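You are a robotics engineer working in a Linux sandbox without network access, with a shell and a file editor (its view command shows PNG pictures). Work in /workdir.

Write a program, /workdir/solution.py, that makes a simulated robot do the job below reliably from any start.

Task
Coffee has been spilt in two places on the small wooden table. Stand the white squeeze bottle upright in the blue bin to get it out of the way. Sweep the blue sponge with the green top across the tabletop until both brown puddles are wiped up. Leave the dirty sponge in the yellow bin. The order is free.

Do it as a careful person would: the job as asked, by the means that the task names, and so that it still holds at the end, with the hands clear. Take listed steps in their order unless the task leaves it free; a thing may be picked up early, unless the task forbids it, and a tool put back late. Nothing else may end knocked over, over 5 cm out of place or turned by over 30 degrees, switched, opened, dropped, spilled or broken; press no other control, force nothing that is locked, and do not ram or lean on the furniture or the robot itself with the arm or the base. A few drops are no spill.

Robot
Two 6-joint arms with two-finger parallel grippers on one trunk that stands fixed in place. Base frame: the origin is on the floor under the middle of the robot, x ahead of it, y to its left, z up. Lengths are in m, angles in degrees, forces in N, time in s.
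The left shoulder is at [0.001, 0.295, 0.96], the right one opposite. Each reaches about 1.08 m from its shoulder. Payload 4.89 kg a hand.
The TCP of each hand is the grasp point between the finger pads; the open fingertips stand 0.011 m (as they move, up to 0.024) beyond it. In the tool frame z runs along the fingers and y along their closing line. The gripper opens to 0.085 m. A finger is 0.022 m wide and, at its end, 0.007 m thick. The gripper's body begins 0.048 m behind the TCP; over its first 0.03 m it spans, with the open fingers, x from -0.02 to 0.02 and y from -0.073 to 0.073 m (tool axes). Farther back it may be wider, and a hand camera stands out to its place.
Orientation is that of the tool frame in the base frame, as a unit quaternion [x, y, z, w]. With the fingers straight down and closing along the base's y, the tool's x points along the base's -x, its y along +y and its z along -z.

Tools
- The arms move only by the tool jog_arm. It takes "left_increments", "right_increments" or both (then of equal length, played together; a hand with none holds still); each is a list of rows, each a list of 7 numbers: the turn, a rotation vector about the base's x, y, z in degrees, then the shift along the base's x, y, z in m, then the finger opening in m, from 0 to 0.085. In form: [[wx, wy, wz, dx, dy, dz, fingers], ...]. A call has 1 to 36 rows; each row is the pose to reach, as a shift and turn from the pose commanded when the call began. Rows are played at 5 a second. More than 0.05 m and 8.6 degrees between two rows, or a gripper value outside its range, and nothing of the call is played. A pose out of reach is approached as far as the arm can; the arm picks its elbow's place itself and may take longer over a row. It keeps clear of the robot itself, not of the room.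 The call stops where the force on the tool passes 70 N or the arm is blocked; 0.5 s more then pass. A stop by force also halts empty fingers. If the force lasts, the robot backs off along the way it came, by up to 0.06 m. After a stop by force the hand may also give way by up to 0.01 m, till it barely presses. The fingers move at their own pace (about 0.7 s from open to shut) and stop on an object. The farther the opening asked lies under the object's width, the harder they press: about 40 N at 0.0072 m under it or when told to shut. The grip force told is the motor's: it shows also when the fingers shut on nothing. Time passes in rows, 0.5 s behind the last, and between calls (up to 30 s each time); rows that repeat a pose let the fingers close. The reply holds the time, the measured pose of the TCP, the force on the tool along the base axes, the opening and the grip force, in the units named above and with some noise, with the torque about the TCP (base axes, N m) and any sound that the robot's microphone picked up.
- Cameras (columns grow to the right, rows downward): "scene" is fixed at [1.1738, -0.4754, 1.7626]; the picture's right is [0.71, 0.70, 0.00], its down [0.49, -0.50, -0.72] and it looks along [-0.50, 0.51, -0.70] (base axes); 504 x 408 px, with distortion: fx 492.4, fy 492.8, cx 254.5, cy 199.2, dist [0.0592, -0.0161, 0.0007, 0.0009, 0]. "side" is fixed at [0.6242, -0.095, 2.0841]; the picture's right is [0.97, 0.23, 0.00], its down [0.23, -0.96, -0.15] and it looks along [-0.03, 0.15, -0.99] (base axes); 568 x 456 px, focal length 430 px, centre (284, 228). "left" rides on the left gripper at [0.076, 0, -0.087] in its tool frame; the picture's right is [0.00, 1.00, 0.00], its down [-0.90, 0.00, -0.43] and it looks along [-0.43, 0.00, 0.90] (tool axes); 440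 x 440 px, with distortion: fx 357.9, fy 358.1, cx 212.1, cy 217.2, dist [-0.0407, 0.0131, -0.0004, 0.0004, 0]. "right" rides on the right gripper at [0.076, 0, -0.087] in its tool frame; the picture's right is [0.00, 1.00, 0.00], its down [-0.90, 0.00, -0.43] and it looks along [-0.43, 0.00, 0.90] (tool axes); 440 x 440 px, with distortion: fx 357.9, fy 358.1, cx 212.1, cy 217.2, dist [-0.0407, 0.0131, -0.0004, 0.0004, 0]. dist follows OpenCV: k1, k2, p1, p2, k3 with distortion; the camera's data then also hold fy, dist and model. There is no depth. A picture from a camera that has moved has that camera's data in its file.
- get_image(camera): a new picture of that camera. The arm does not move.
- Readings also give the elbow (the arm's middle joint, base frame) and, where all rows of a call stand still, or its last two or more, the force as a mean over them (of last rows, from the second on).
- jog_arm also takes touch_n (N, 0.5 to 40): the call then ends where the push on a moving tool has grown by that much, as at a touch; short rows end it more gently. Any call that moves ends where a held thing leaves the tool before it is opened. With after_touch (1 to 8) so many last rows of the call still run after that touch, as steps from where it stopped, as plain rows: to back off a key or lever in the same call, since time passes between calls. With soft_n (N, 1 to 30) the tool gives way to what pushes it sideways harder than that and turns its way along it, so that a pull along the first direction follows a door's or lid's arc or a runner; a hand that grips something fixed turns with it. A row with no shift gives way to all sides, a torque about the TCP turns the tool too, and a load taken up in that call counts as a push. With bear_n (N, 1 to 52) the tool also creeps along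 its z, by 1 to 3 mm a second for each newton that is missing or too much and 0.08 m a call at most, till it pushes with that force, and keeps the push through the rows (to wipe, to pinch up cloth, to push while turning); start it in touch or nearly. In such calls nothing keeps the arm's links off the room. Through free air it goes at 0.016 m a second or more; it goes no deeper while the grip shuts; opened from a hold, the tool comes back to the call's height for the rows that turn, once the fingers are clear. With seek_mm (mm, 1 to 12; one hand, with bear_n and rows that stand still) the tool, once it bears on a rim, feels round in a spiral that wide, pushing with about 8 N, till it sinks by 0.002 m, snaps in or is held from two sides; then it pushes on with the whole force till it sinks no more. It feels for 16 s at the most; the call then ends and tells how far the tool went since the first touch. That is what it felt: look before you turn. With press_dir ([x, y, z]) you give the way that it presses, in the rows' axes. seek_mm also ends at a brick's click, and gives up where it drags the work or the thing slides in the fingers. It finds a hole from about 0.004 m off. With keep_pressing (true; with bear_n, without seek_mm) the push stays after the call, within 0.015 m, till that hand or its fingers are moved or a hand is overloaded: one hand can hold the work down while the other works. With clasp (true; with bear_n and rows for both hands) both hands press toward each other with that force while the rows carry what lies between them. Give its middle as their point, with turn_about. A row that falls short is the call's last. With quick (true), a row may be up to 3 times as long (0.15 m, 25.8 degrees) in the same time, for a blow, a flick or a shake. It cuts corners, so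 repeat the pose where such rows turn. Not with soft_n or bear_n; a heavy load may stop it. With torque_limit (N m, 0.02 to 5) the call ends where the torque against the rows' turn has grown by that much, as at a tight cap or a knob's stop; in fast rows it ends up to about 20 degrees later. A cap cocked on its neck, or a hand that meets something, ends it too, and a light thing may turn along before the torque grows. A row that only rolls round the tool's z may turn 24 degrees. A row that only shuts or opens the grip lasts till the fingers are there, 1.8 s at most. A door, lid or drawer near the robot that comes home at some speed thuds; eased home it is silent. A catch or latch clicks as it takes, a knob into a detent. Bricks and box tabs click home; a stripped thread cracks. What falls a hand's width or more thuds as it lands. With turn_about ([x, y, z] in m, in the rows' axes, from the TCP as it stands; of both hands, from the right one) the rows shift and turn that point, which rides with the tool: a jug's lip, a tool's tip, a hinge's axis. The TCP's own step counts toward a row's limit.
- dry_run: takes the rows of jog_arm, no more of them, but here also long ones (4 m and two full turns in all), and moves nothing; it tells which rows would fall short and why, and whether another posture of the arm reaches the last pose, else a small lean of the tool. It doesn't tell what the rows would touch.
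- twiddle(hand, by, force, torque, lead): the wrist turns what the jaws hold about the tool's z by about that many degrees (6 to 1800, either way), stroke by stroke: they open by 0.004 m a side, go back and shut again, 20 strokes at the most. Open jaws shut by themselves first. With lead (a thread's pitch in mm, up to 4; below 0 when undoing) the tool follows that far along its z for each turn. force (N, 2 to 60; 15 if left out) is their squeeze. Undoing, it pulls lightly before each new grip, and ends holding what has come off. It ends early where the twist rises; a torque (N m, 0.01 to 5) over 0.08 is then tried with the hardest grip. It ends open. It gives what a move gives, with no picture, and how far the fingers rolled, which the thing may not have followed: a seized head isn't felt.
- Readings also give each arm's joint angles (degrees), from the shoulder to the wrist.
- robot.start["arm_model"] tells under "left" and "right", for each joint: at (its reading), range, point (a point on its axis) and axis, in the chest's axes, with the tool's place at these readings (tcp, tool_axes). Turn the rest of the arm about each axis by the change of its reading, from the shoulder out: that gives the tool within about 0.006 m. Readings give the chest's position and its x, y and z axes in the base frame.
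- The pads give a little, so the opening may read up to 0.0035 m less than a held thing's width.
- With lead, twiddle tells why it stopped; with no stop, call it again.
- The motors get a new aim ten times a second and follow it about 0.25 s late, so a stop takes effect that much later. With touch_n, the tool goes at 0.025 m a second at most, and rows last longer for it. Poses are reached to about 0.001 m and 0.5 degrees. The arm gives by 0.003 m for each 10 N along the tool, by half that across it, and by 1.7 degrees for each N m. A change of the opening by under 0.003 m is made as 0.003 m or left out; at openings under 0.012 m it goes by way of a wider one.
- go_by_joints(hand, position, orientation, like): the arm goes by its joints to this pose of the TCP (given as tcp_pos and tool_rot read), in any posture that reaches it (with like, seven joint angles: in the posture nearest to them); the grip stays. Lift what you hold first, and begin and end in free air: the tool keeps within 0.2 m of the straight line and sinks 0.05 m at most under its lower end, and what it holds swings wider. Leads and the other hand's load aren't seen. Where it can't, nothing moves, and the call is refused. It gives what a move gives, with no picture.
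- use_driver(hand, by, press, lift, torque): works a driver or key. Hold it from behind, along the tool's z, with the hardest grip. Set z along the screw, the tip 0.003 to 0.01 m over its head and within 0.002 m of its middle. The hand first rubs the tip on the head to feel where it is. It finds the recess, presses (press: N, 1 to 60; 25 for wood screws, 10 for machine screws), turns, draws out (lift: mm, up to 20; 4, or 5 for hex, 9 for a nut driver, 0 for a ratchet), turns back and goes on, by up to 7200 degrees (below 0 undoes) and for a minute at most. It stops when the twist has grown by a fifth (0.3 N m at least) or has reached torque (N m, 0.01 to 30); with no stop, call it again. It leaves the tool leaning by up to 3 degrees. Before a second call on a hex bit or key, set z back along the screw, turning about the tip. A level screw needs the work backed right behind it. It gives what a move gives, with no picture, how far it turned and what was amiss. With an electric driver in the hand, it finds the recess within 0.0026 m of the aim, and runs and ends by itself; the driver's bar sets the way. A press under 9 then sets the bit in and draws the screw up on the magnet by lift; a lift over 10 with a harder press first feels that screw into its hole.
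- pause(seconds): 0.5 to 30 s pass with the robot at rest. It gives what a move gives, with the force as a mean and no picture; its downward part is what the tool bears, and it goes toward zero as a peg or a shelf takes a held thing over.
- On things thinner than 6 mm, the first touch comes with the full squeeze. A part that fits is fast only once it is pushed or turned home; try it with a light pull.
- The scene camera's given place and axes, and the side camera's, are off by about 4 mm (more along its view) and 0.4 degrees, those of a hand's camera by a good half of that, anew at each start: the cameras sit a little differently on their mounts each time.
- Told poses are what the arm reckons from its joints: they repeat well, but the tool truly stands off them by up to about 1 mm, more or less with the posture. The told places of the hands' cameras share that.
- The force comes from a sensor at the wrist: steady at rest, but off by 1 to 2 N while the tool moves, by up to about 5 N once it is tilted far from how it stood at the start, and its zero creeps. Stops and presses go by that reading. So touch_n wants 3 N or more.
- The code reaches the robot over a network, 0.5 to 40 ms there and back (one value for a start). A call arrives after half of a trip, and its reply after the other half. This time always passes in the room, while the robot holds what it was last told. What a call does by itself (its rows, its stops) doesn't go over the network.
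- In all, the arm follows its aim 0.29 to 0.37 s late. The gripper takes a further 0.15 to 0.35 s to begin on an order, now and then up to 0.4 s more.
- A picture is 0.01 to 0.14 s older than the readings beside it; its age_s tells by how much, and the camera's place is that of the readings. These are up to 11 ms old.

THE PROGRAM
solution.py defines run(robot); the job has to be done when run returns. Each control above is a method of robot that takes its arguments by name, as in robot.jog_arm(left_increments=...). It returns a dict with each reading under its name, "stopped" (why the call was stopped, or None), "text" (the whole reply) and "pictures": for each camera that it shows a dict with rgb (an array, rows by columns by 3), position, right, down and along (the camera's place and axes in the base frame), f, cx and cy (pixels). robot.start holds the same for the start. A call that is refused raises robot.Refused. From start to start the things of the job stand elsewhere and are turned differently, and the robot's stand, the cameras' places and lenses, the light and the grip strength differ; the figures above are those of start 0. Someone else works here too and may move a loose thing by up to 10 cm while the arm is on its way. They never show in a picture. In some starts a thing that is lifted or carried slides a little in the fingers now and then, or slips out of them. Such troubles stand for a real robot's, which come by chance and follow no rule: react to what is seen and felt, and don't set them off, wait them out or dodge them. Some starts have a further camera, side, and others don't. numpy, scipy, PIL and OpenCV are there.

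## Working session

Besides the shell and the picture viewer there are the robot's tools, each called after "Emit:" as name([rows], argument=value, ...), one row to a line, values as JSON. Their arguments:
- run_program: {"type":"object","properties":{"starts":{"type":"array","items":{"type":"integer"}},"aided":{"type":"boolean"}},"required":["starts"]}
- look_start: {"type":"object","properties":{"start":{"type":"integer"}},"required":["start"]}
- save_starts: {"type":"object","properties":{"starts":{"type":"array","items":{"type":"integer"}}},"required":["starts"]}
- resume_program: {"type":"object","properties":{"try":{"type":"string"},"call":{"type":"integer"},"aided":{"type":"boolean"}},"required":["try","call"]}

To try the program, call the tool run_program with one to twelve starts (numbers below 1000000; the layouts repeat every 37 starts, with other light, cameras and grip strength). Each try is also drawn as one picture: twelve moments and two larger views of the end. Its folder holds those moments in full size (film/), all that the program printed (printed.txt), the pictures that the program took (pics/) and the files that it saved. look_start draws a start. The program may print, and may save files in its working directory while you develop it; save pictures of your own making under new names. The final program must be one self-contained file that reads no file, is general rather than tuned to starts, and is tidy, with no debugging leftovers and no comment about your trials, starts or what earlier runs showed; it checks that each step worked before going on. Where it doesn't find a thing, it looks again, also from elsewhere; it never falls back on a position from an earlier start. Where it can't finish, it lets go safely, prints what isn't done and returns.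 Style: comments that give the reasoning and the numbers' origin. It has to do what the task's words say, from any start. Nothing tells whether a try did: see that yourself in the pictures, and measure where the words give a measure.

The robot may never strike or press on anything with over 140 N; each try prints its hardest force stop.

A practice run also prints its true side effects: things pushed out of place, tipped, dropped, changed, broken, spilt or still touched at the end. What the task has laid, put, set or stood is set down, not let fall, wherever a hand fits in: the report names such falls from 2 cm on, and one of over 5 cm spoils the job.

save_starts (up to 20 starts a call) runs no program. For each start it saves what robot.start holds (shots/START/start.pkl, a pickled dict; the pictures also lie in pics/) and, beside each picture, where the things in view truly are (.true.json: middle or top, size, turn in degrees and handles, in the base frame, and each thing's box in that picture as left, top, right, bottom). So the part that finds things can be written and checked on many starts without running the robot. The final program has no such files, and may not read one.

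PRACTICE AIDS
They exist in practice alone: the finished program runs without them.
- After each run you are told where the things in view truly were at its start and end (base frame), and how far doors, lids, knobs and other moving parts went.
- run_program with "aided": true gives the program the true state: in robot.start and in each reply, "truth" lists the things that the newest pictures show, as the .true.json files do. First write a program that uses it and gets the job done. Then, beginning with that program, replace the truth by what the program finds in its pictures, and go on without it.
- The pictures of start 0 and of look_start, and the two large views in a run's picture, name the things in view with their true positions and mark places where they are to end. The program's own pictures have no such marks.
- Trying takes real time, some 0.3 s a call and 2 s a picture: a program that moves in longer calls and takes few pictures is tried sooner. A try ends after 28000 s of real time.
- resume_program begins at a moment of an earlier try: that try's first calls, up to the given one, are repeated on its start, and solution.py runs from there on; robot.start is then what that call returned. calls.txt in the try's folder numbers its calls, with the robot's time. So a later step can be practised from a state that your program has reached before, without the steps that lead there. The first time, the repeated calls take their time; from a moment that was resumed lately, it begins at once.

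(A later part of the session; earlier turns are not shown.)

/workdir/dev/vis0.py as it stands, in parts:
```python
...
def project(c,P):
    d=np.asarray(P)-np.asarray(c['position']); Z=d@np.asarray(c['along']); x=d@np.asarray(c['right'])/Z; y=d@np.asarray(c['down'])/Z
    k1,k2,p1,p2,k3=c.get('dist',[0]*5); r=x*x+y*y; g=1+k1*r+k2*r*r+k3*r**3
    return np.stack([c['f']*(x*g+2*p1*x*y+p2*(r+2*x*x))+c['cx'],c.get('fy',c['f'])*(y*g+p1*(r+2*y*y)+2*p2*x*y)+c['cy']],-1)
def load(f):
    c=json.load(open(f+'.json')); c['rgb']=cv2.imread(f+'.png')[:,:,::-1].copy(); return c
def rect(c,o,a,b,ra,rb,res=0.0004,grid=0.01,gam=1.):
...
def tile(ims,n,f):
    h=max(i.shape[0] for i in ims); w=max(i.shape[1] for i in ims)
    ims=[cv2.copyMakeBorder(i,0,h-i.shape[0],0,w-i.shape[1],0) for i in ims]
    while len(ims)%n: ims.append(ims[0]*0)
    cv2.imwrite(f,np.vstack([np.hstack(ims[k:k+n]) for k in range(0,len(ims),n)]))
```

View /workdir/dev/v.png

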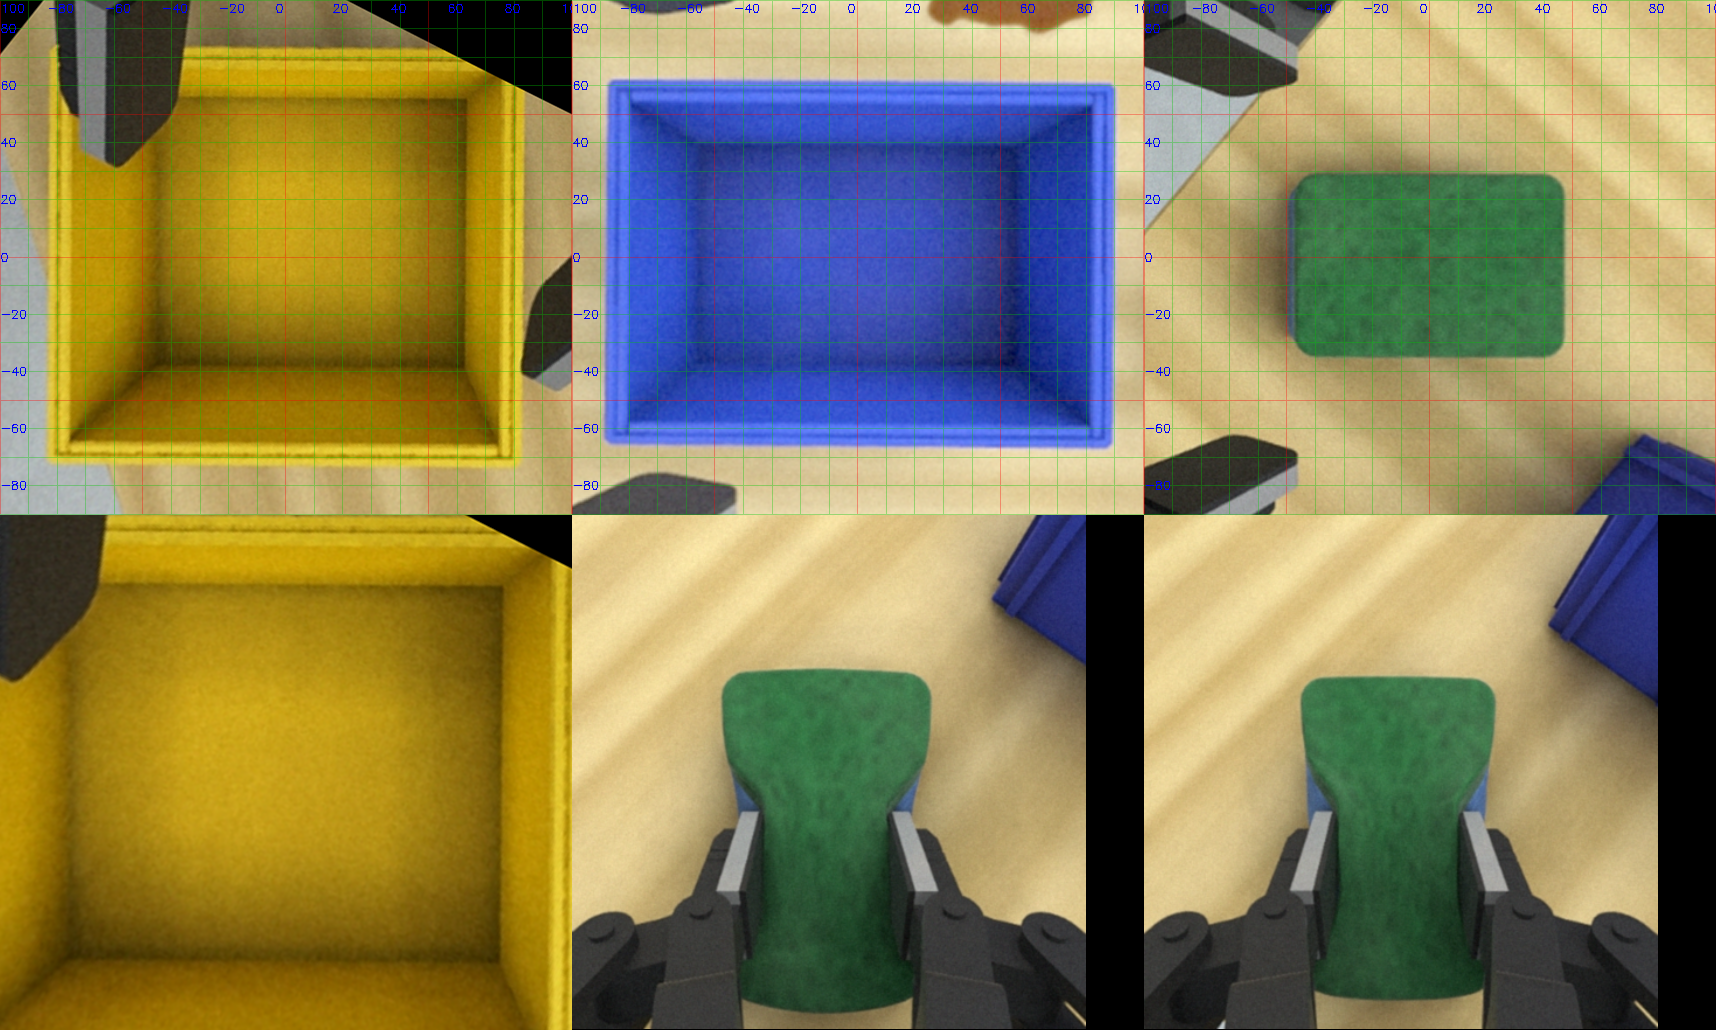

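```bash
cd /workdir; cat > dev/a_head.py <<'E'
"""Stand the bottle in the blue bin, wipe up both puddles, leave the sponge in the yellow bin.

Things are found by fitting their known shapes to colour evidence in the pictures.  Every move is
checked beforehand against the arm's reach and a solid model of hand, arm and things, because the
bins stand at the edge of the reach and are hardly wider than the hand.

Units are m, N and degrees.  A hand pose is (x, y, z, heading, lean, roll): heading is where the
camera side of the upright hand faces, lean tips the fingers toward the heading (camera on top)
or, if negative, away from it (camera below), and roll turns the hand about the heading.
"""
import itertools

import cv2
import numpy as np
from scipy.spatial.transform import Rotation

# Sizes of the furniture and the things, measured in rectified close-ups.
TABLE_Z = 0.9
TABLE_SIZE = np.array([0.8, 0.55])
BIN_SIZE = {"blue": np.array([0.17, 0.12, 0.11]), "yellow": np.array([0.16, 0.14, 0.09])}
BIN_WALL = 0.0045                  # walls and floor
BIN_LIP = 0.003                    # the rim and the ribs stand out by this much
SPONGE_SIZE = np.array([0.094, 0.064, 0.032])
# (height, radius) along the bottle: body, shoulder, cap, nozzle.
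BOTTLE_PROFILE = [(0.0, 0.031), (0.004, 0.034), (0.118, 0.034), (0.143, 0.016), (0.164, 0.016),
                  (0.164, 0.0055), (0.2, 0.002)]
BOTTLE_RADIUS = 0.034
BOTTLE_SHOULDER = 0.145            # fingers must keep the body's full width clear up to here

OPEN = 0.085
UP = np.array([0.0, 0.0, 1.0])
HANDS = ("left", "right")


class Trouble(Exception):
    """A step did not work out; the caller looks again and decides what is next."""

E
cat > dev/b_geom.py <<'E'

# ------------------------------------------------------------------------------------ geometry

def unit(v):
    return v / np.maximum(np.linalg.norm(v, axis=-1, keepdims=True), 1e-12)


def wrap(angle, period=360.0):
    return (angle + period / 2) % period - period / 2


def level(azimuth):
    """Level unit vector(s) at this azimuth."""
    a = np.radians(azimuth)
    return np.stack([np.cos(a), np.sin(a), np.zeros_like(a)], -1)


def azimuth_of(v):
    return np.degrees(np.arctan2(v[..., 1], v[..., 0]))


def grid(*axes):
    """All combinations of the axes' values, one per row."""
    return np.stack(np.meshgrid(*axes, indexing="ij"), -1).reshape(-1, len(axes)).astype(float)


def tool_axes(pose):
    """Rotation matrices of hand poses; their columns are the tool's x, y and z."""
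    pose = np.asarray(pose, float)
    ahead = level(pose[..., 3])
    lean, roll = np.radians(pose[..., 4:5]), np.radians(pose[..., 5:6])
    up = UP * np.cos(roll) + np.cross(ahead, UP) * np.sin(roll)
    x = ahead * np.cos(lean) + up * np.sin(lean)
    z = ahead * np.sin(lean) - up * np.cos(lean)
    return np.stack([x, np.cross(z, x), z], -1)


def pose_of(position, axes, near):
    """The pose with these tool axes whose angles lie nearest to those of the pose `near`."""
    pose = np.concatenate([position, near[3:]]).astype(float)
    for _ in range(6):                             # Newton steps on the three angles
        now = tool_axes(pose)
        miss = Rotation.from_matrix(axes @ now.T).as_rotvec(degrees=True)
        turns = np.stack([UP, now[:, 1], level(pose[3])], 1)
        pose[3:] += np.linalg.lstsq(turns, miss, rcond=1e-2)[0]
    return pose


def shifted(pose, shift):
    """Pose(s) moved by a vector, not turned."""
    shift = np.asarray(shift, float)
    return pose + np.concatenate([shift, np.zeros_like(shift)], -1)


def sample(path, step=0.006, turn=2.5):
    """Poses along straight legs between the path's poses, without the first one."""
    legs = []
    for a, b in zip(path[:-1], path[1:]):
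        n = max(np.linalg.norm((b - a)[:3]) / step, np.abs((b - a)[3:]).sum() / turn, 1)
        legs.append(np.linspace(a, b, int(np.ceil(n - 1e-6)) + 1)[1:])
    return np.concatenate(legs)


def box_skin(low, high, gap=0.009):
    """Points on a box's surface; the gap is under a bin wall's thickness plus two margins."""
    points = grid(*[np.linspace(a, b, int(np.ceil((b - a) / gap)) + 1) for a, b in zip(low, high)])
    return points[(np.isclose(points, low) | np.isclose(points, high)).any(1)]


def balls(points, radius=0.0):
    return np.column_stack([points, np.broadcast_to(radius, len(points))])


def corner_distance(*excess):
    """Signed distance from a solid, given how far a point lies beyond each of its face pairs."""
    outside = np.sqrt(sum(np.maximum(e, 0) ** 2 for e in excess))
    return outside + np.minimum(np.maximum.reduce(excess), 0)


def fingertip(opening):
    """How far the tips stand beyond the TCP: the linkage swings them forward as it shuts."""
    return np.interp(opening, [0, 0.036, 0.05, 0.062, 0.075, OPEN],
                     [0.0245, 0.023, 0.021, 0.0186, 0.0148, 0.011])


def hand_balls(opening):
    """The hand as rows (x, y, z, radius) in the tool frame, after pictures from the other hand."""
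    tip, half = fingertip(opening), opening / 2
    knuckle = np.array([0, half + 0.031, tip - 0.046])
    top = np.array([0, 0.068, np.interp(opening, [0, 0.055, OPEN], [-0.066, -0.079, -0.089])])
    root = np.array([0, half + 0.011, tip - 0.042])
    finger = [box_skin([-0.011, half, tip - 0.038], [0.011, half + 0.007, tip], 0.011),
              box_skin([-0.008, half + 0.007, tip - 0.038], [0.008, half + 0.013, tip - 0.007],
                       0.016)]
    for a, b, width in ((root, knuckle, 0.014), (knuckle, top, 0.014),
                        (top, np.array([0, 0.035, -0.1]), 0.014),
                        (root, np.array([0, 0.02, -0.07]), 0.02)):
        line = np.linspace(a, b, int(np.linalg.norm(b - a) / 0.009) + 2)
        finger += [line + [x, 0, 0] for x in np.linspace(-width, width, 4)]
    finger = np.concatenate(finger)
    rigid = [box_skin([-0.02, -0.02, -0.1], [0.02, 0.02, -0.048], 0.013),        # palm
             box_skin([-0.056, -0.016, -0.122], [-0.034, 0.016, -0.082], 0.011)]  # box at the back
    ring = 0.038 * level(np.arange(0, 360, 20.0))
    rigid += [ring - [0, 0, depth] for depth in (0.099, 0.112)]
    camera = [[0.081, y, -0.098, 0.019] for y in (-0.006, 0.006)] + [[0.053, 0, -0.113, 0.012]]
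    flange = [[0, 0, -depth, 0.04] for depth in np.arange(0.13, 0.22, 0.02)]
    return np.concatenate([balls(np.concatenate([finger, finger * [1, -1, 1]] + rigid)),
                           camera, flange])


class Arm:
    """Closed-form kinematics, with the link lengths taken from the robot's own model."""

    def __init__(self, start, hand):
        model = start["arm_model"][hand]
        point, axis = np.array(model["point"]), np.array(model["axis"])
        self.side = 1.0 if hand == "left" else -1.0    # the arms mirror each other
        self.base = point[0] + start["chest position"]
        self.upper = np.linalg.norm(np.cross(point[3] - point[1], axis[1]))
        self.fore = np.linalg.norm(np.cross(point[4] - point[3], axis[1]))
        self.inset = abs((point[1] - point[0]) @ axis[1])
        self.offset = abs((point[6] - point[0]) @ axis[1])
        self.wrist = abs((point[6] - point[4]) @ axis[5])
        self.tool = abs((model["tcp"] - point[5]) @ axis[6])
        # Keep 3 degrees off the stops, and away from the straight elbow and the straight wrist,
        # where a joint would have to race to follow the tool.
        self.low, self.high = (np.array(model["range"])[[0, 1, 3, 4, 5, 6]] + [3, -3]).T
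        self.low[2], self.low[4], self.high[4] = 10, 20, 160

    def solve(self, poses):
        """Joint angles (elbow up, wrist ahead, as at the start) and the links as balls."""
        axes = tool_axes(poses)
        x, z = axes[..., 0], axes[..., 2]
        centre = poses[:, :3] - self.tool * z - self.base
        radius = np.maximum(np.hypot(centre[:, 0], centre[:, 1]), self.offset)
        pan = azimuth_of(centre) + self.side * np.degrees(np.arcsin(self.offset / radius))
        out, across = level(pan), level(pan + 90)
        link = unit(np.cross(z, across))
        end = centre - self.wrist * link
        reach, height = (end * out).sum(1), end[:, 2]
        bend = np.arccos(np.clip((reach ** 2 + height ** 2 - self.upper ** 2 - self.fore ** 2)
                                 / (2 * self.upper * self.fore), -1, 1))
        lift = np.arctan2(reach, height) - np.arctan2(self.fore * np.sin(bend),
                                                      self.upper + self.fore * np.cos(bend))
        pitch = lift + bend + np.arctan2(link[:, 2], (link * out).sum(1))
        yaw = np.pi / 2 + self.side * np.arcsin(np.clip((z * across).sum(1), -1, 1))
        spin = self.side * np.arctan2((np.cross(link, x) * z).sum(1), -(link * x).sum(1))
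        joints = np.column_stack([-self.side * pan, np.degrees([lift, bend, pitch, yaw, spin]).T])

        inward = -self.side * across
        elbow = self.upper * (out * np.sin(lift)[:, None] + UP * np.cos(lift)[:, None])
        tubes = [(self.inset * inward, elbow + self.inset * inward, 0.062, 7),
                 (elbow + 0.16 * inward, elbow, 0.068, 4),
                 (elbow, end - self.offset * inward, 0.048, 11),
                 (end - (self.offset + 0.02) * inward, end, 0.046, 6),
                 (end - 0.025 * link, centre, 0.046, 5),
                 (centre - 0.025 * z, centre + 0.02 * z, 0.046, 2)]
        points = np.concatenate([np.linspace(a, b, n, axis=1) for a, b, _, n in tubes], 1)
        radii = np.concatenate([[r] * n for _, _, r, n in tubes])
        return joints, points + self.base, radii

    def within(self, joints):
        return ((joints >= self.low) & (joints <= self.high)).all(1)

    def reaches(self, poses):
        return self.within(self.solve(poses)[0])

    def unwound(self, poses):
        """The same poses, with headings counted the way the wrist has to turn to get there."""
        poses = np.array(poses, float)
        joints = self.solve(poses)[0]
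        natural = 180 + self.side * (joints[:, 5] - joints[:, 0])
        poses[:, 3] = natural + wrap(poses[:, 3] - natural)
        return poses


class Thing:
    """A solid with a place (x, y, z, yaw, pitch) and a signed distance."""

    def __init__(self, place):
        self.place = np.array(place, float)
        self.at = self.place[:3]
        self.yaw, self.pitch = self.place[3:]
        self.axes = Rotation.from_euler("ZY", self.place[3:], degrees=True).as_matrix()

    def local(self, points):
        """Coordinates in the thing's own frame, as three arrays."""
        inner = (points.reshape(-1, 3) - self.at).astype(np.float32)
        return (self.axes.T.astype(np.float32) @ inner.T).reshape((3,) + points.shape[:-1])

    def world(self, points):
        return self.at + np.asarray(points) @ self.axes.T


class Bin(Thing):
    """Placed by the middle of its foot, x along its length."""

    def __init__(self, place, size):
        super().__init__(place)
        self.size = size
        self.inner = size[:2] / 2 - BIN_WALL
        self.rim = TABLE_Z + size[2]

    def room(self, points):
        """How far points lie inside the walls, seen from above."""
        x, y, _ = self.local(points)
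        return np.minimum(self.inner[0] - np.abs(x), self.inner[1] - np.abs(y))

    def distance(self, points):
        x, y, z = self.local(points)
        length, width, height = self.size.tolist()
        x, y = np.abs(x) - length / 2, np.abs(y) - width / 2
        hollow = np.minimum(-np.maximum(x, y) - BIN_WALL, z - BIN_WALL)
        block = corner_distance(x - BIN_LIP, y - BIN_LIP, z - height)
        return np.where(hollow > 0, np.hypot(hollow, np.maximum(z - height, 0)), block)


class Sponge(Thing):
    """Placed by its middle, x along its length."""

    def distance(self, points):
        return corner_distance(*[np.abs(c) - s / 2
                                 for c, s in zip(self.local(points), SPONGE_SIZE.tolist())])

    def skin(self):
        return balls(self.world(box_skin(-SPONGE_SIZE / 2, SPONGE_SIZE / 2, 0.011)))


class Bottle(Thing):
    """Placed by the middle of its foot, z toward the nozzle; a pitch of 90 is lying."""

    def distance(self, points):
        x, y, z = self.local(points)
        r = np.hypot(x, y)
        return np.minimum.reduce([corner_distance(r - radius, z - top, -z) for radius, top in
                                  ((BOTTLE_RADIUS, BOTTLE_SHOULDER), (0.016, 0.164), (0.005, 0.2))])

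    def skin(self):
        ring = BOTTLE_RADIUS * level(np.arange(0, 360, 15.0))
        foot = np.concatenate([ring, ring * 0.7, ring[::2] * 0.35, ring + [0, 0, 0.012]])
        core = np.outer(np.arange(0.034, 0.12, 0.01), UP)
        return np.concatenate([balls(self.world(foot)), balls(self.world(core), BOTTLE_RADIUS)])


def in_hand(skin, pose):
    """A thing's balls in the frame of the hand that grips it at this pose."""
    return balls((skin[:, :3] - pose[:3]) @ tool_axes(pose), skin[:, 3])


def carried(part, poses):
    """World points of balls that are fixed to the hand, for each pose."""
    return poses[:, None, :3] + part[:, :3] @ tool_axes(poses).transpose(0, 2, 1)

E
cat > dev/truth.py <<'E'
import json,glob,pickle,numpy as np
def truth(i,root='/workdir/shots'):
    th={}
    for f in glob.glob(f'{root}/{i}/pics/*.true.json'):
        for t in json.load(open(f))['things']: th[t['name']]=t
    return conv(th.values())
def conv(things):
    o={}
    for t in things:
        c=t['centre']
        if t['name']=='sponge':
            k=np.array(t['corners']); e=[k[1]-k[0],k[2]-k[1]]; e=max(e,key=lambda v:np.hypot(*v[:2]))
            o['sponge']=np.array([c[0],c[1],c[2],np.degrees(np.arctan2(e[1],e[0])),0])
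        else:
            n={'squeeze bottle':'bottle','parts bin':'blue','reject cell bin':'yellow'}[t['name']]
            o[n]=np.array([c[0],c[1],0.9,t['yaw'],t['tilt']])
    return o
def start(i): return pickle.load(open(f'/workdir/shots/{i}/start.pkl','rb'))
E
cat > dev/study1.py <<'E'
import sys,time; sys.path.insert(0,'/workdir/dev')
exec(open('/workdir/dev/a_head.py').read()+open('/workdir/dev/b_geom.py').read())
from truth import *
H=hand_balls(0.067); H0=hand_balls(0.04); print(len(H))
def best(arm,Y,L0,off,rolls,margin=0.004):
    g=np.array([-off,0,0.0235,0,L0,0.]); sk=in_hand(Sponge([0,0,0,0,0]).skin(),g); c=in_hand(np.zeros((1,4)),g)
    az=azimuth_of(Y.at-arm.base)
    C=grid(np.arange(-.032,.033,.008),np.arange(-.032,.033,.008),az+np.arange(-50,51,10),L0+np.arange(-20,11,5),rolls)
    P=np.column_stack([np.zeros((len(C),3)),C[:,2:]])
    cen=carried(c,P)[:,0]
    P[:,:3]=Y.world(np.column_stack([C[:,:2],0*C[:,0]]))-cen+UP*(BIN_WALL+0.016)
    low=carried(sk[:,:],P)[...,2].min(1)-(TABLE_Z+BIN_WALL)
    for fall in np.arange(0,.06,.004):
        Q=shifted(P,UP*fall)[low+fall>-0.002]
        Q=Q[arm.reaches(Q)]
        Q=Q[Y.room(carried(sk[::3],Q)).min(1)>0.003]
        if not len(Q): continue
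        d=(Y.distance(carried(H,Q))-H[:,3]).min(1); Q=Q[d>margin]; d=d[d>margin]
        for q in Q[np.argsort(-d)][:60]:
            for back in (0,15,30,45):
                rise=Y.rim+0.008-carried(sk,q[None])[...,2].min()
                top=shifted(q,rise*(UP-np.tan(np.radians(back))*level(az)))
                S=sample([q,top,shifted(top,-.1*level(az))])
                if arm.reaches(S).all() and (Y.distance(carried(H,S))-H[:,3]).min()>margin and Y.distance(carried(sk,S[1:])).min()>0.002:
                    return round(fall*1000),int(wrap(q[3]-az)),int(q[4]),int(q[5]),back
    return None
for i in range(37):
    s=start(i); T=truth(i); Y=Bin(T['yellow'],BIN_SIZE['yellow'])
    arms=[Arm(s,h) for h in HANDS]; a=min(arms,key=lambda a:np.linalg.norm(a.base-Y.at)); t=time.time()
    print(i,round(np.linalg.norm((a.base-Y.at)[:2]),3),int(wrap(Y.yaw-azimuth_of(Y.at-a.base),180)),[best(a,Y,L,o,r) for L,o,r in ((35,.019,[0]),(45,.019,[0]),(45,.019,[-20,-10,0,10,20]),(45,.03,[-20,-10,0,10,20]))],round(time.time()-t),flush=True)
E
timeout 570 python3 dev/study1.py
```

```text
496
0 0.99 37 [(4, -40, 30, 0, 15), (8, -40, 35, 0, 15), (8, -40, 35, 0, 15), (12, -40, 30, 0, 15)] 1
1 0.982 65 [(4, -20, 30, 0, 0), (8, -20, 35, 0, 0), (8, -20, 35, 0, 0), (12, -20, 30, 0, 0)] 1
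2 1.003 0 [(28, -10, 25, 0, 15), (28, 0, 25, 0, 15), (20, -20, 25, 10, 15), (16, -20, 30, 10, 15)] 1
3 1.01 66 [(4, -20, 30, 0, 15), (8, -20, 35, 0, 0), (8, -20, 35, 0, 0), (12, -20, 30, 0, 15)] 1
4 1.032 68 [(12, -20, 35, 0, 15), (8, -20, 35, 0, 15), (8, -20, 35, 0, 15), (16, -20, 30, 10, 15)] 1
5 1.041 -10 [(36, -20, 35, 0, 15), (32, -10, 35, 0, 15), (24, -10, 35, 10, 15), (20, -10, 30, 10, 15)] 1
6 1.028 64 [(12, -30, 35, 0, 15), (8, -20, 35, 0, 15), (8, -20, 35, 0, 15), (16, -20, 30, 10, 15)] 1
7 1.011 -45 [(24, 30, 35, 0, 15), (12, 30, 35, 0, 15), (12, 40, 35, -10, 15), (16, 40, 30, -10, 15)] 1
8 1.005 43 [(20, -40, 35, 0, 15), (16, -30, 35, 0, 15), (12, -40, 35, 10, 15), (12, -30, 30, 0, 15)] 1
9 0.984 53 [(4, -40, 30, 0, 15), (8, -40, 35, 0, 0), (8, -40, 35, 0, 0), (12, -40, 30, 0, 15)] 1
10 1.019 -54 [(16, 30, 35, 0, 15), (8, 30, 35, 0, 15), (8, 30, 35, 0, 15), (16, 30, 30, -10, 15)] 1
11 1.038 18 [(36, 20, 35, 0, 0), (32, 20, 35, 0, 15), (24, 30, 35, -10, 15), (20, 20, 30, -10, 15)] 1
12 1.004 -48 [(12, 40, 35, 0, 15), (8, 40, 35, 0, 15), (8, 40, 35, 0, 15), (12, 30, 30, 0, 15)] 1
13 1.005 -42 [(24, 40, 35, 0, 15), (20, 40, 40, 0, 15), (12, 50, 35, -10, 15), (16, 30, 30, -10, 15)] 1
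14 1.003 -89 [(16, -10, 30, 0, 15), (8, -10, 35, 0, 0), (8, -10, 35, 0, 0), (12, -10, 30, 0, 0)] 1
15 0.99 71 [(4, -20, 30, 0, 0), (8, -20, 35, 0, 0), (8, -20, 35, 0, 0), (12, -20, 30, 0, 0)] 1
16 1.012 -5 [(28, -10, 25, 0, 15), (28, -20, 30, 0, 0), (20, 20, 25, -10, 15), (20, -30, 30, 10, 15)] 2
17 1.041 77 [(12, -10, 35, 0, 15), (16, -10, 40, 0, 15), (16, 0, 40, 10, 15), (16, 0, 35, 10, 15)] 1
18 0.977 5 [(24, 20, 20, 0, 15), (24, 20, 25, 0, 15), (20, 50, 25, -10, 15), (20, 30, 30, -10, 15)] 2
19 0.976 -20 [(24, 0, 20, 0, 15), (28, 20, 25, 0, 15), (16, 50, 30, -10, 15), (16, 50, 30, -10, 30)] 2
20 1.027 -48 [(28, 30, 40, 0, 15), (32, 30, 45, 0, 15), (16, 40, 35, -20, 15), (16, 30, 35, -10, 15)] 1
21 1.046 -23 [(36, -10, 35, 0, 15), (36, -10, 35, 0, 15), (28, -10, 40, -10, 15), (24, -30, 35, 10, 15)] 2
22 1.02 -35 [(32, -10, 30, 0, 15), (32, -20, 30, 0, 15), (16, 40, 40, -10, 15), (20, 50, 30, -20, 15)] 1
23 1.008 87 [(12, -10, 30, 0, 15), (8, -10, 35, 0, 0), (8, -10, 35, 0, 0), (12, -10, 30, 0, 15)] 1
24 1.048 37 [(40, 20, 40, 0, 15), (36, 20, 40, 0, 15), (36, 20, 40, 0, 15), (36, 20, 40, 0, 15)] 2
25 0.491 80 [(4, 0, 30, 0, 0), (8, 0, 35, 0, 0), (8, 0, 35, 0, 0), (12, 0, 30, 0, 0)] 1
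26 0.994 30 [(28, 20, 25, 0, 15), (28, 10, 25, 0, 15), (12, -50, 35, 10, 15), (16, -50, 30, 10, 15)] 1
27 1.037 -88 [(16, -10, 35, 0, 15), (12, -10, 35, 0, 15), (12, 0, 35, 10, 15), (16, -10, 35, -10, 15)] 1
28 0.897 -26 [(4, 50, 30, 0, 0), (12, 50, 30, 0, 15), (12, 50, 30, 0, 15), (12, 50, 30, 0, 15)] 1
29 1.043 -64 [(24, 20, 40, 0, 15), (20, 20, 40, 0, 15), (16, 20, 40, -10, 15), (16, 20, 35, -10, 15)] 1
30 0.518 88 [(4, 0, 30, 0, 0), (8, 0, 35, 0, 0), (8, 0, 35, 0, 0), (12, 0, 30, 0, 0)] 1
31 0.959 53 [(4, -40, 30, 0, 0), (8, -40, 35, 0, 0), (8, -40, 35, 0, 0), (12, -40, 30, 0, 0)] 1
32 0.847 -3 [(20, -40, 15, 0, 0), (24, 10, 25, 0, 0), (20, 40, 25, -10, 15), (20, -20, 25, 10, 0)] 1
33 1.045 55 [(32, -20, 40, 0, 15), (28, -30, 45, 0, 15), (16, -20, 40, 10, 15), (20, -30, 35, 20, 15)] 1
34 0.92 -87 [(4, 0, 30, 0, 0), (8, 0, 35, 0, 0), (8, 0, 35, 0, 0), (12, 0, 30, 0, 0)] 1
35 0.9 23 [(8, -50, 25, 0, 15), (12, -50, 30, 0, 15), (12, -50, 30, 0, 15), (12, -50, 30, 0, 15)] 1
36 0.987 81 [(4, -10, 30, 0, 0), (8, -10, 35, 0, 0), (8, -10, 35, 0, 0), (12, -10, 30, 0, 0)] 1
```

```bash
cd /workdir; cat > dev/colors.py <<'E'
import sys; sys.path.insert(0,'/workdir/dev')
exec(open('/workdir/dev/a_head.py').read()+open('/workdir/dev/b_geom.py').read())
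from truth import *; from vis0 import project,tile
def hull(c,P,er=3):
    m=np.zeros(c['rgb'].shape[:2],np.uint8)
    if (((P-c['position'])@c['along'])<.05).any(): return m>0
    uv=project(c,P)
    if np.abs(uv).max()>1500: return m>0
    cv2.fillConvexPoly(m,cv2.convexHull(uv.astype(np.int32)),1)
    return (cv2.erode(m,np.ones((2*er+1,)*2,np.uint8)) if er>0 else cv2.dilate(m,np.ones((-2*er+1,)*2,np.uint8)))>0
W=900; img={k:np.full((W,W,3),0,np.uint8) for k in (0,1)}
for i in range(37):
    s=start(i); T=truth(i)
    for n,c in s['pictures'].items():
        rgb=cv2.GaussianBlur(c['rgb'].astype(np.float32),(0,0),.7)
        l=np.log(rgb+6); f=np.stack([l[...,0]-l[...,1],l[...,1]-l[...,2]],-1)
        grey=(np.abs(f[...,0])<.2)&(np.abs(f[...,1])<.17)&(rgb.min(2)>90)&(rgb.max(2)<250)
        g=np.median(f[grey],0)
        M={}
        for b in('blue','yellow'):
            sz=BIN_SIZE[b]; M[b]=hull(c,Thing(T[b]).world(grid([-.5,.5],[-.5,.5],[0,1])*sz),4)
        M['sponge']=hull(c,Thing(T['sponge']).world(grid([-.5,.5],[-.5,.5],[-.5,.5])*SPONGE_SIZE),2)
        M['bottle']=hull(c,Thing(T['bottle']).world(np.concatenate([.034*level(np.arange(0,360,30.))+[0,0,z] for z in(0,.118)])),3)
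        mid=np.array([T[k][:3] for k in T]); mid[:,2]=.9
        M['wood']=hull(c,mid,2)&~(cv2.dilate(sum(M.values()).astype(np.uint8),np.ones((19,19)))>0)
        M['grey']=grey
        col={'blue':(255,80,80),'yellow':(0,255,255),'sponge':(0,255,0),'bottle':(255,255,255),'wood':(60,120,220),'grey':(110,110,110)}
        for k in ('grey','wood','blue','yellow','sponge','bottle'):
            m=M[k]&(rgb.max(2)>55); v=f[m]
            if not len(v): continue
            v=v[np.random.randint(0,len(v),250)]
            for j,vv in enumerate((v,v-g)):
                x=np.clip((vv[:,0]*250+W/2).astype(int),0,W-1); y=np.clip((-vv[:,1]*170+W*.62).astype(int),0,W-1)
                img[j][y,x]=col[k]
for im in img.values():
    for a in np.arange(-1.5,1.6,.5): cv2.putText(im,str(a),(int(a*250+W/2),W-8),0,.5,(0,0,255)); im[::6,int(a*250+W/2)]=(0,0,200)
    for a in np.arange(-1.5,3.1,.5): cv2.putText(im,str(a),(2,int(-a*170+W*.62)),0,.5,(0,0,255)); im[int(-a*170+W*.62),::6]=(0,0,200)
tile(list(img.values()),2,'/workdir/dev/v.png')
E
python3 dev/colors.py
```

```text
(no output)
```

View /workdir/dev/v.png

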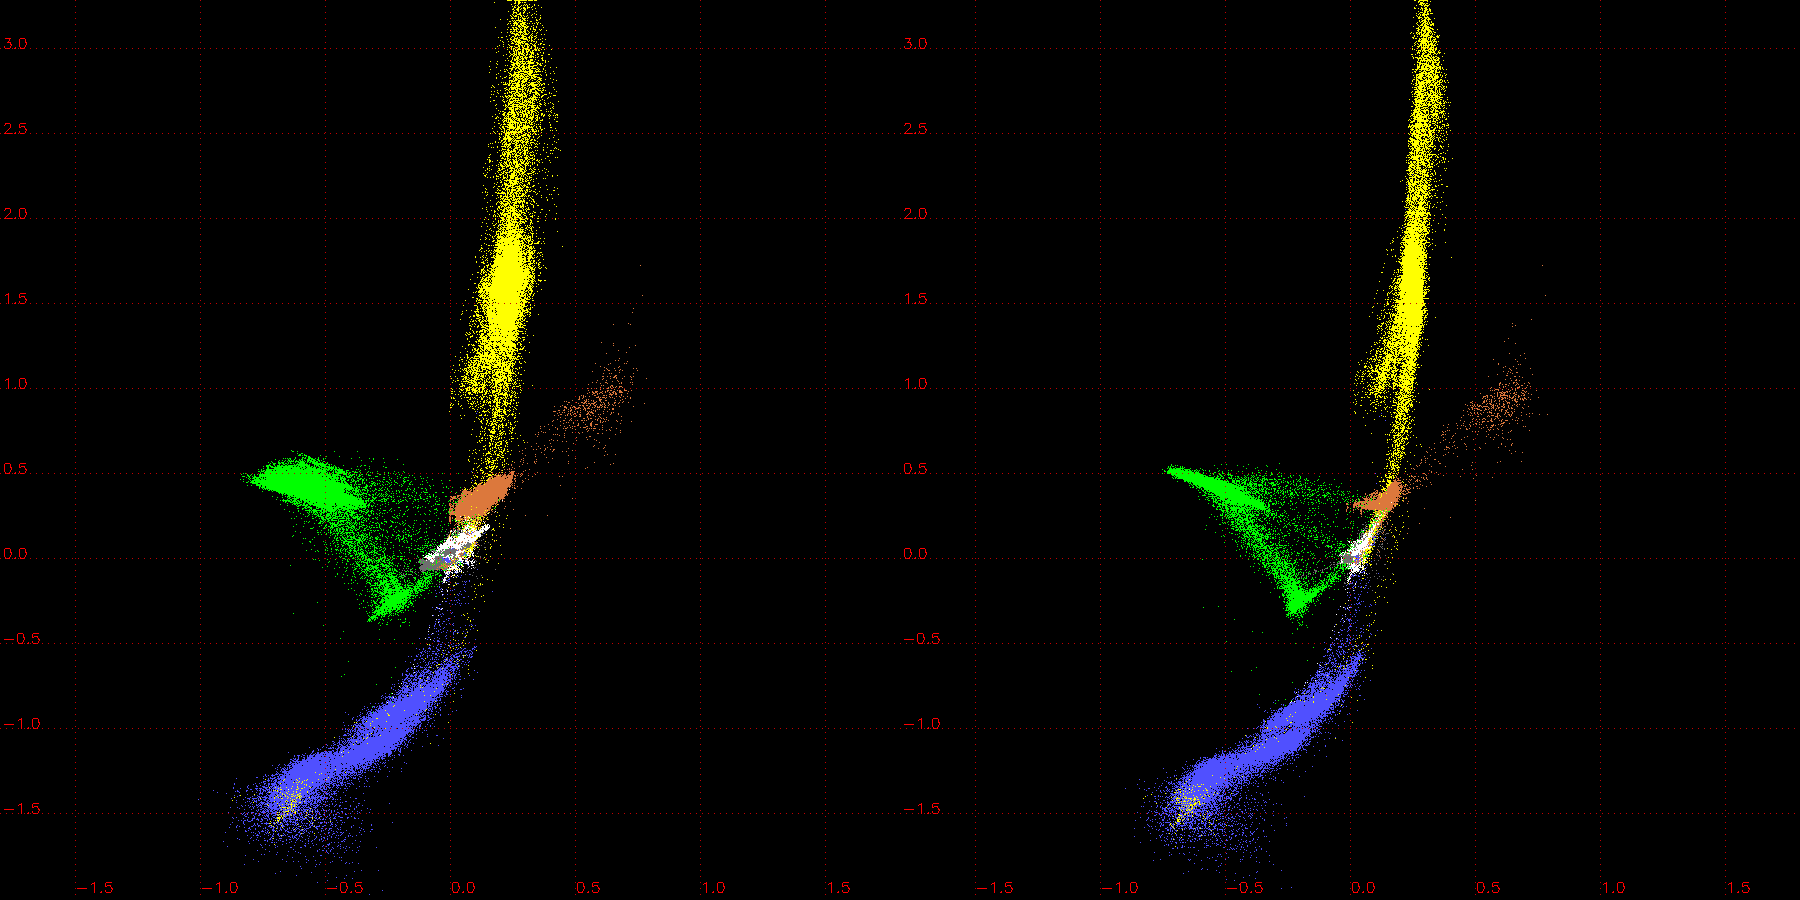

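```bash
cd /workdir; python3 - <<'E'
import sys; sys.path.insert(0,'dev')
from vis0 import *; from truth import *
for i in (0,2,6,9,13,25,28,30,32):
    c=start(i)['pictures']['side']
    im=rect(c,[0,0,.9],[1,0,0],[0,1,0],(0,1.6),(-1,.8),res=.002,grid=0).astype(float)+6
    m=((np.log(im[...,1]/im[...,0])>.22)).astype(np.uint8); m=cv2.morphologyEx(m,cv2.MORPH_OPEN,np.ones((5,5)))
    n,l,st,_=cv2.connectedComponentsWithStats(m); k=1+st[1:,4].argmax()
    r=cv2.minAreaRect(np.argwhere(l==k).astype(np.float32)); print(i,np.array(r[1])*.002,r[2])
ims=[]; acc=[]
for i in range(37):
    for h in('left','right'):
        c=start(i)['pictures'][h]; acc.append(c['rgb'].astype(float))
        if i<4: ims.append(cv2.resize((255*(c['rgb'][240:,:,::-1]/255.)**.6).astype(np.uint8),None,fx=1.4,fy=1.4)); print(c['cx'],c['cy'],c['dist'])
ims.append(cv2.resize(np.median(acc,0)[240:,:,::-1].astype(np.uint8),None,fx=1.4,fy=1.4))
tile(ims,3,'dev/v.png')
E
```

```text
0 [0.56002856 0.79903064] 45.0
2 [0.56232788 0.80680322] 44.72845458984375
6 [0.56568542 0.81600122] 45.0
9 [0.56002856 0.80185907] 45.0
13 [0.5648446  0.80494147] 45.214595794677734
25 [0.58037933 0.83752277] 89.84387969970703
28 [0.8177345 0.5887193] 89.70236206054688
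30 [0.56058551 0.82700403] 87.79740142822266
32 [0.80178235 0.60066888] 89.5416488647461
212.1 217.2 [-0.0407  0.0131 -0.0004  0.0004  0.    ]
212.1 217.2 [-0.0407  0.0131 -0.0004  0.0004  0.    ]
212.1 217.2 [-0.0407  0.0131 -0.0004  0.0004  0.    ]
212.1 217.2 [-0.0407  0.0131 -0.0004  0.0004  0.    ]
212.1 217.2 [-0.0407  0.0131 -0.0004  0.0004  0.    ]
212.1 217.2 [-0.0407  0.0131 -0.0004  0.0004  0.    ]
212.1 217.2 [-0.0407  0.0131 -0.0004  0.0004  0.    ]
212.1 217.2 [-0.0407  0.0131 -0.0004  0.0004  0.    ]
```

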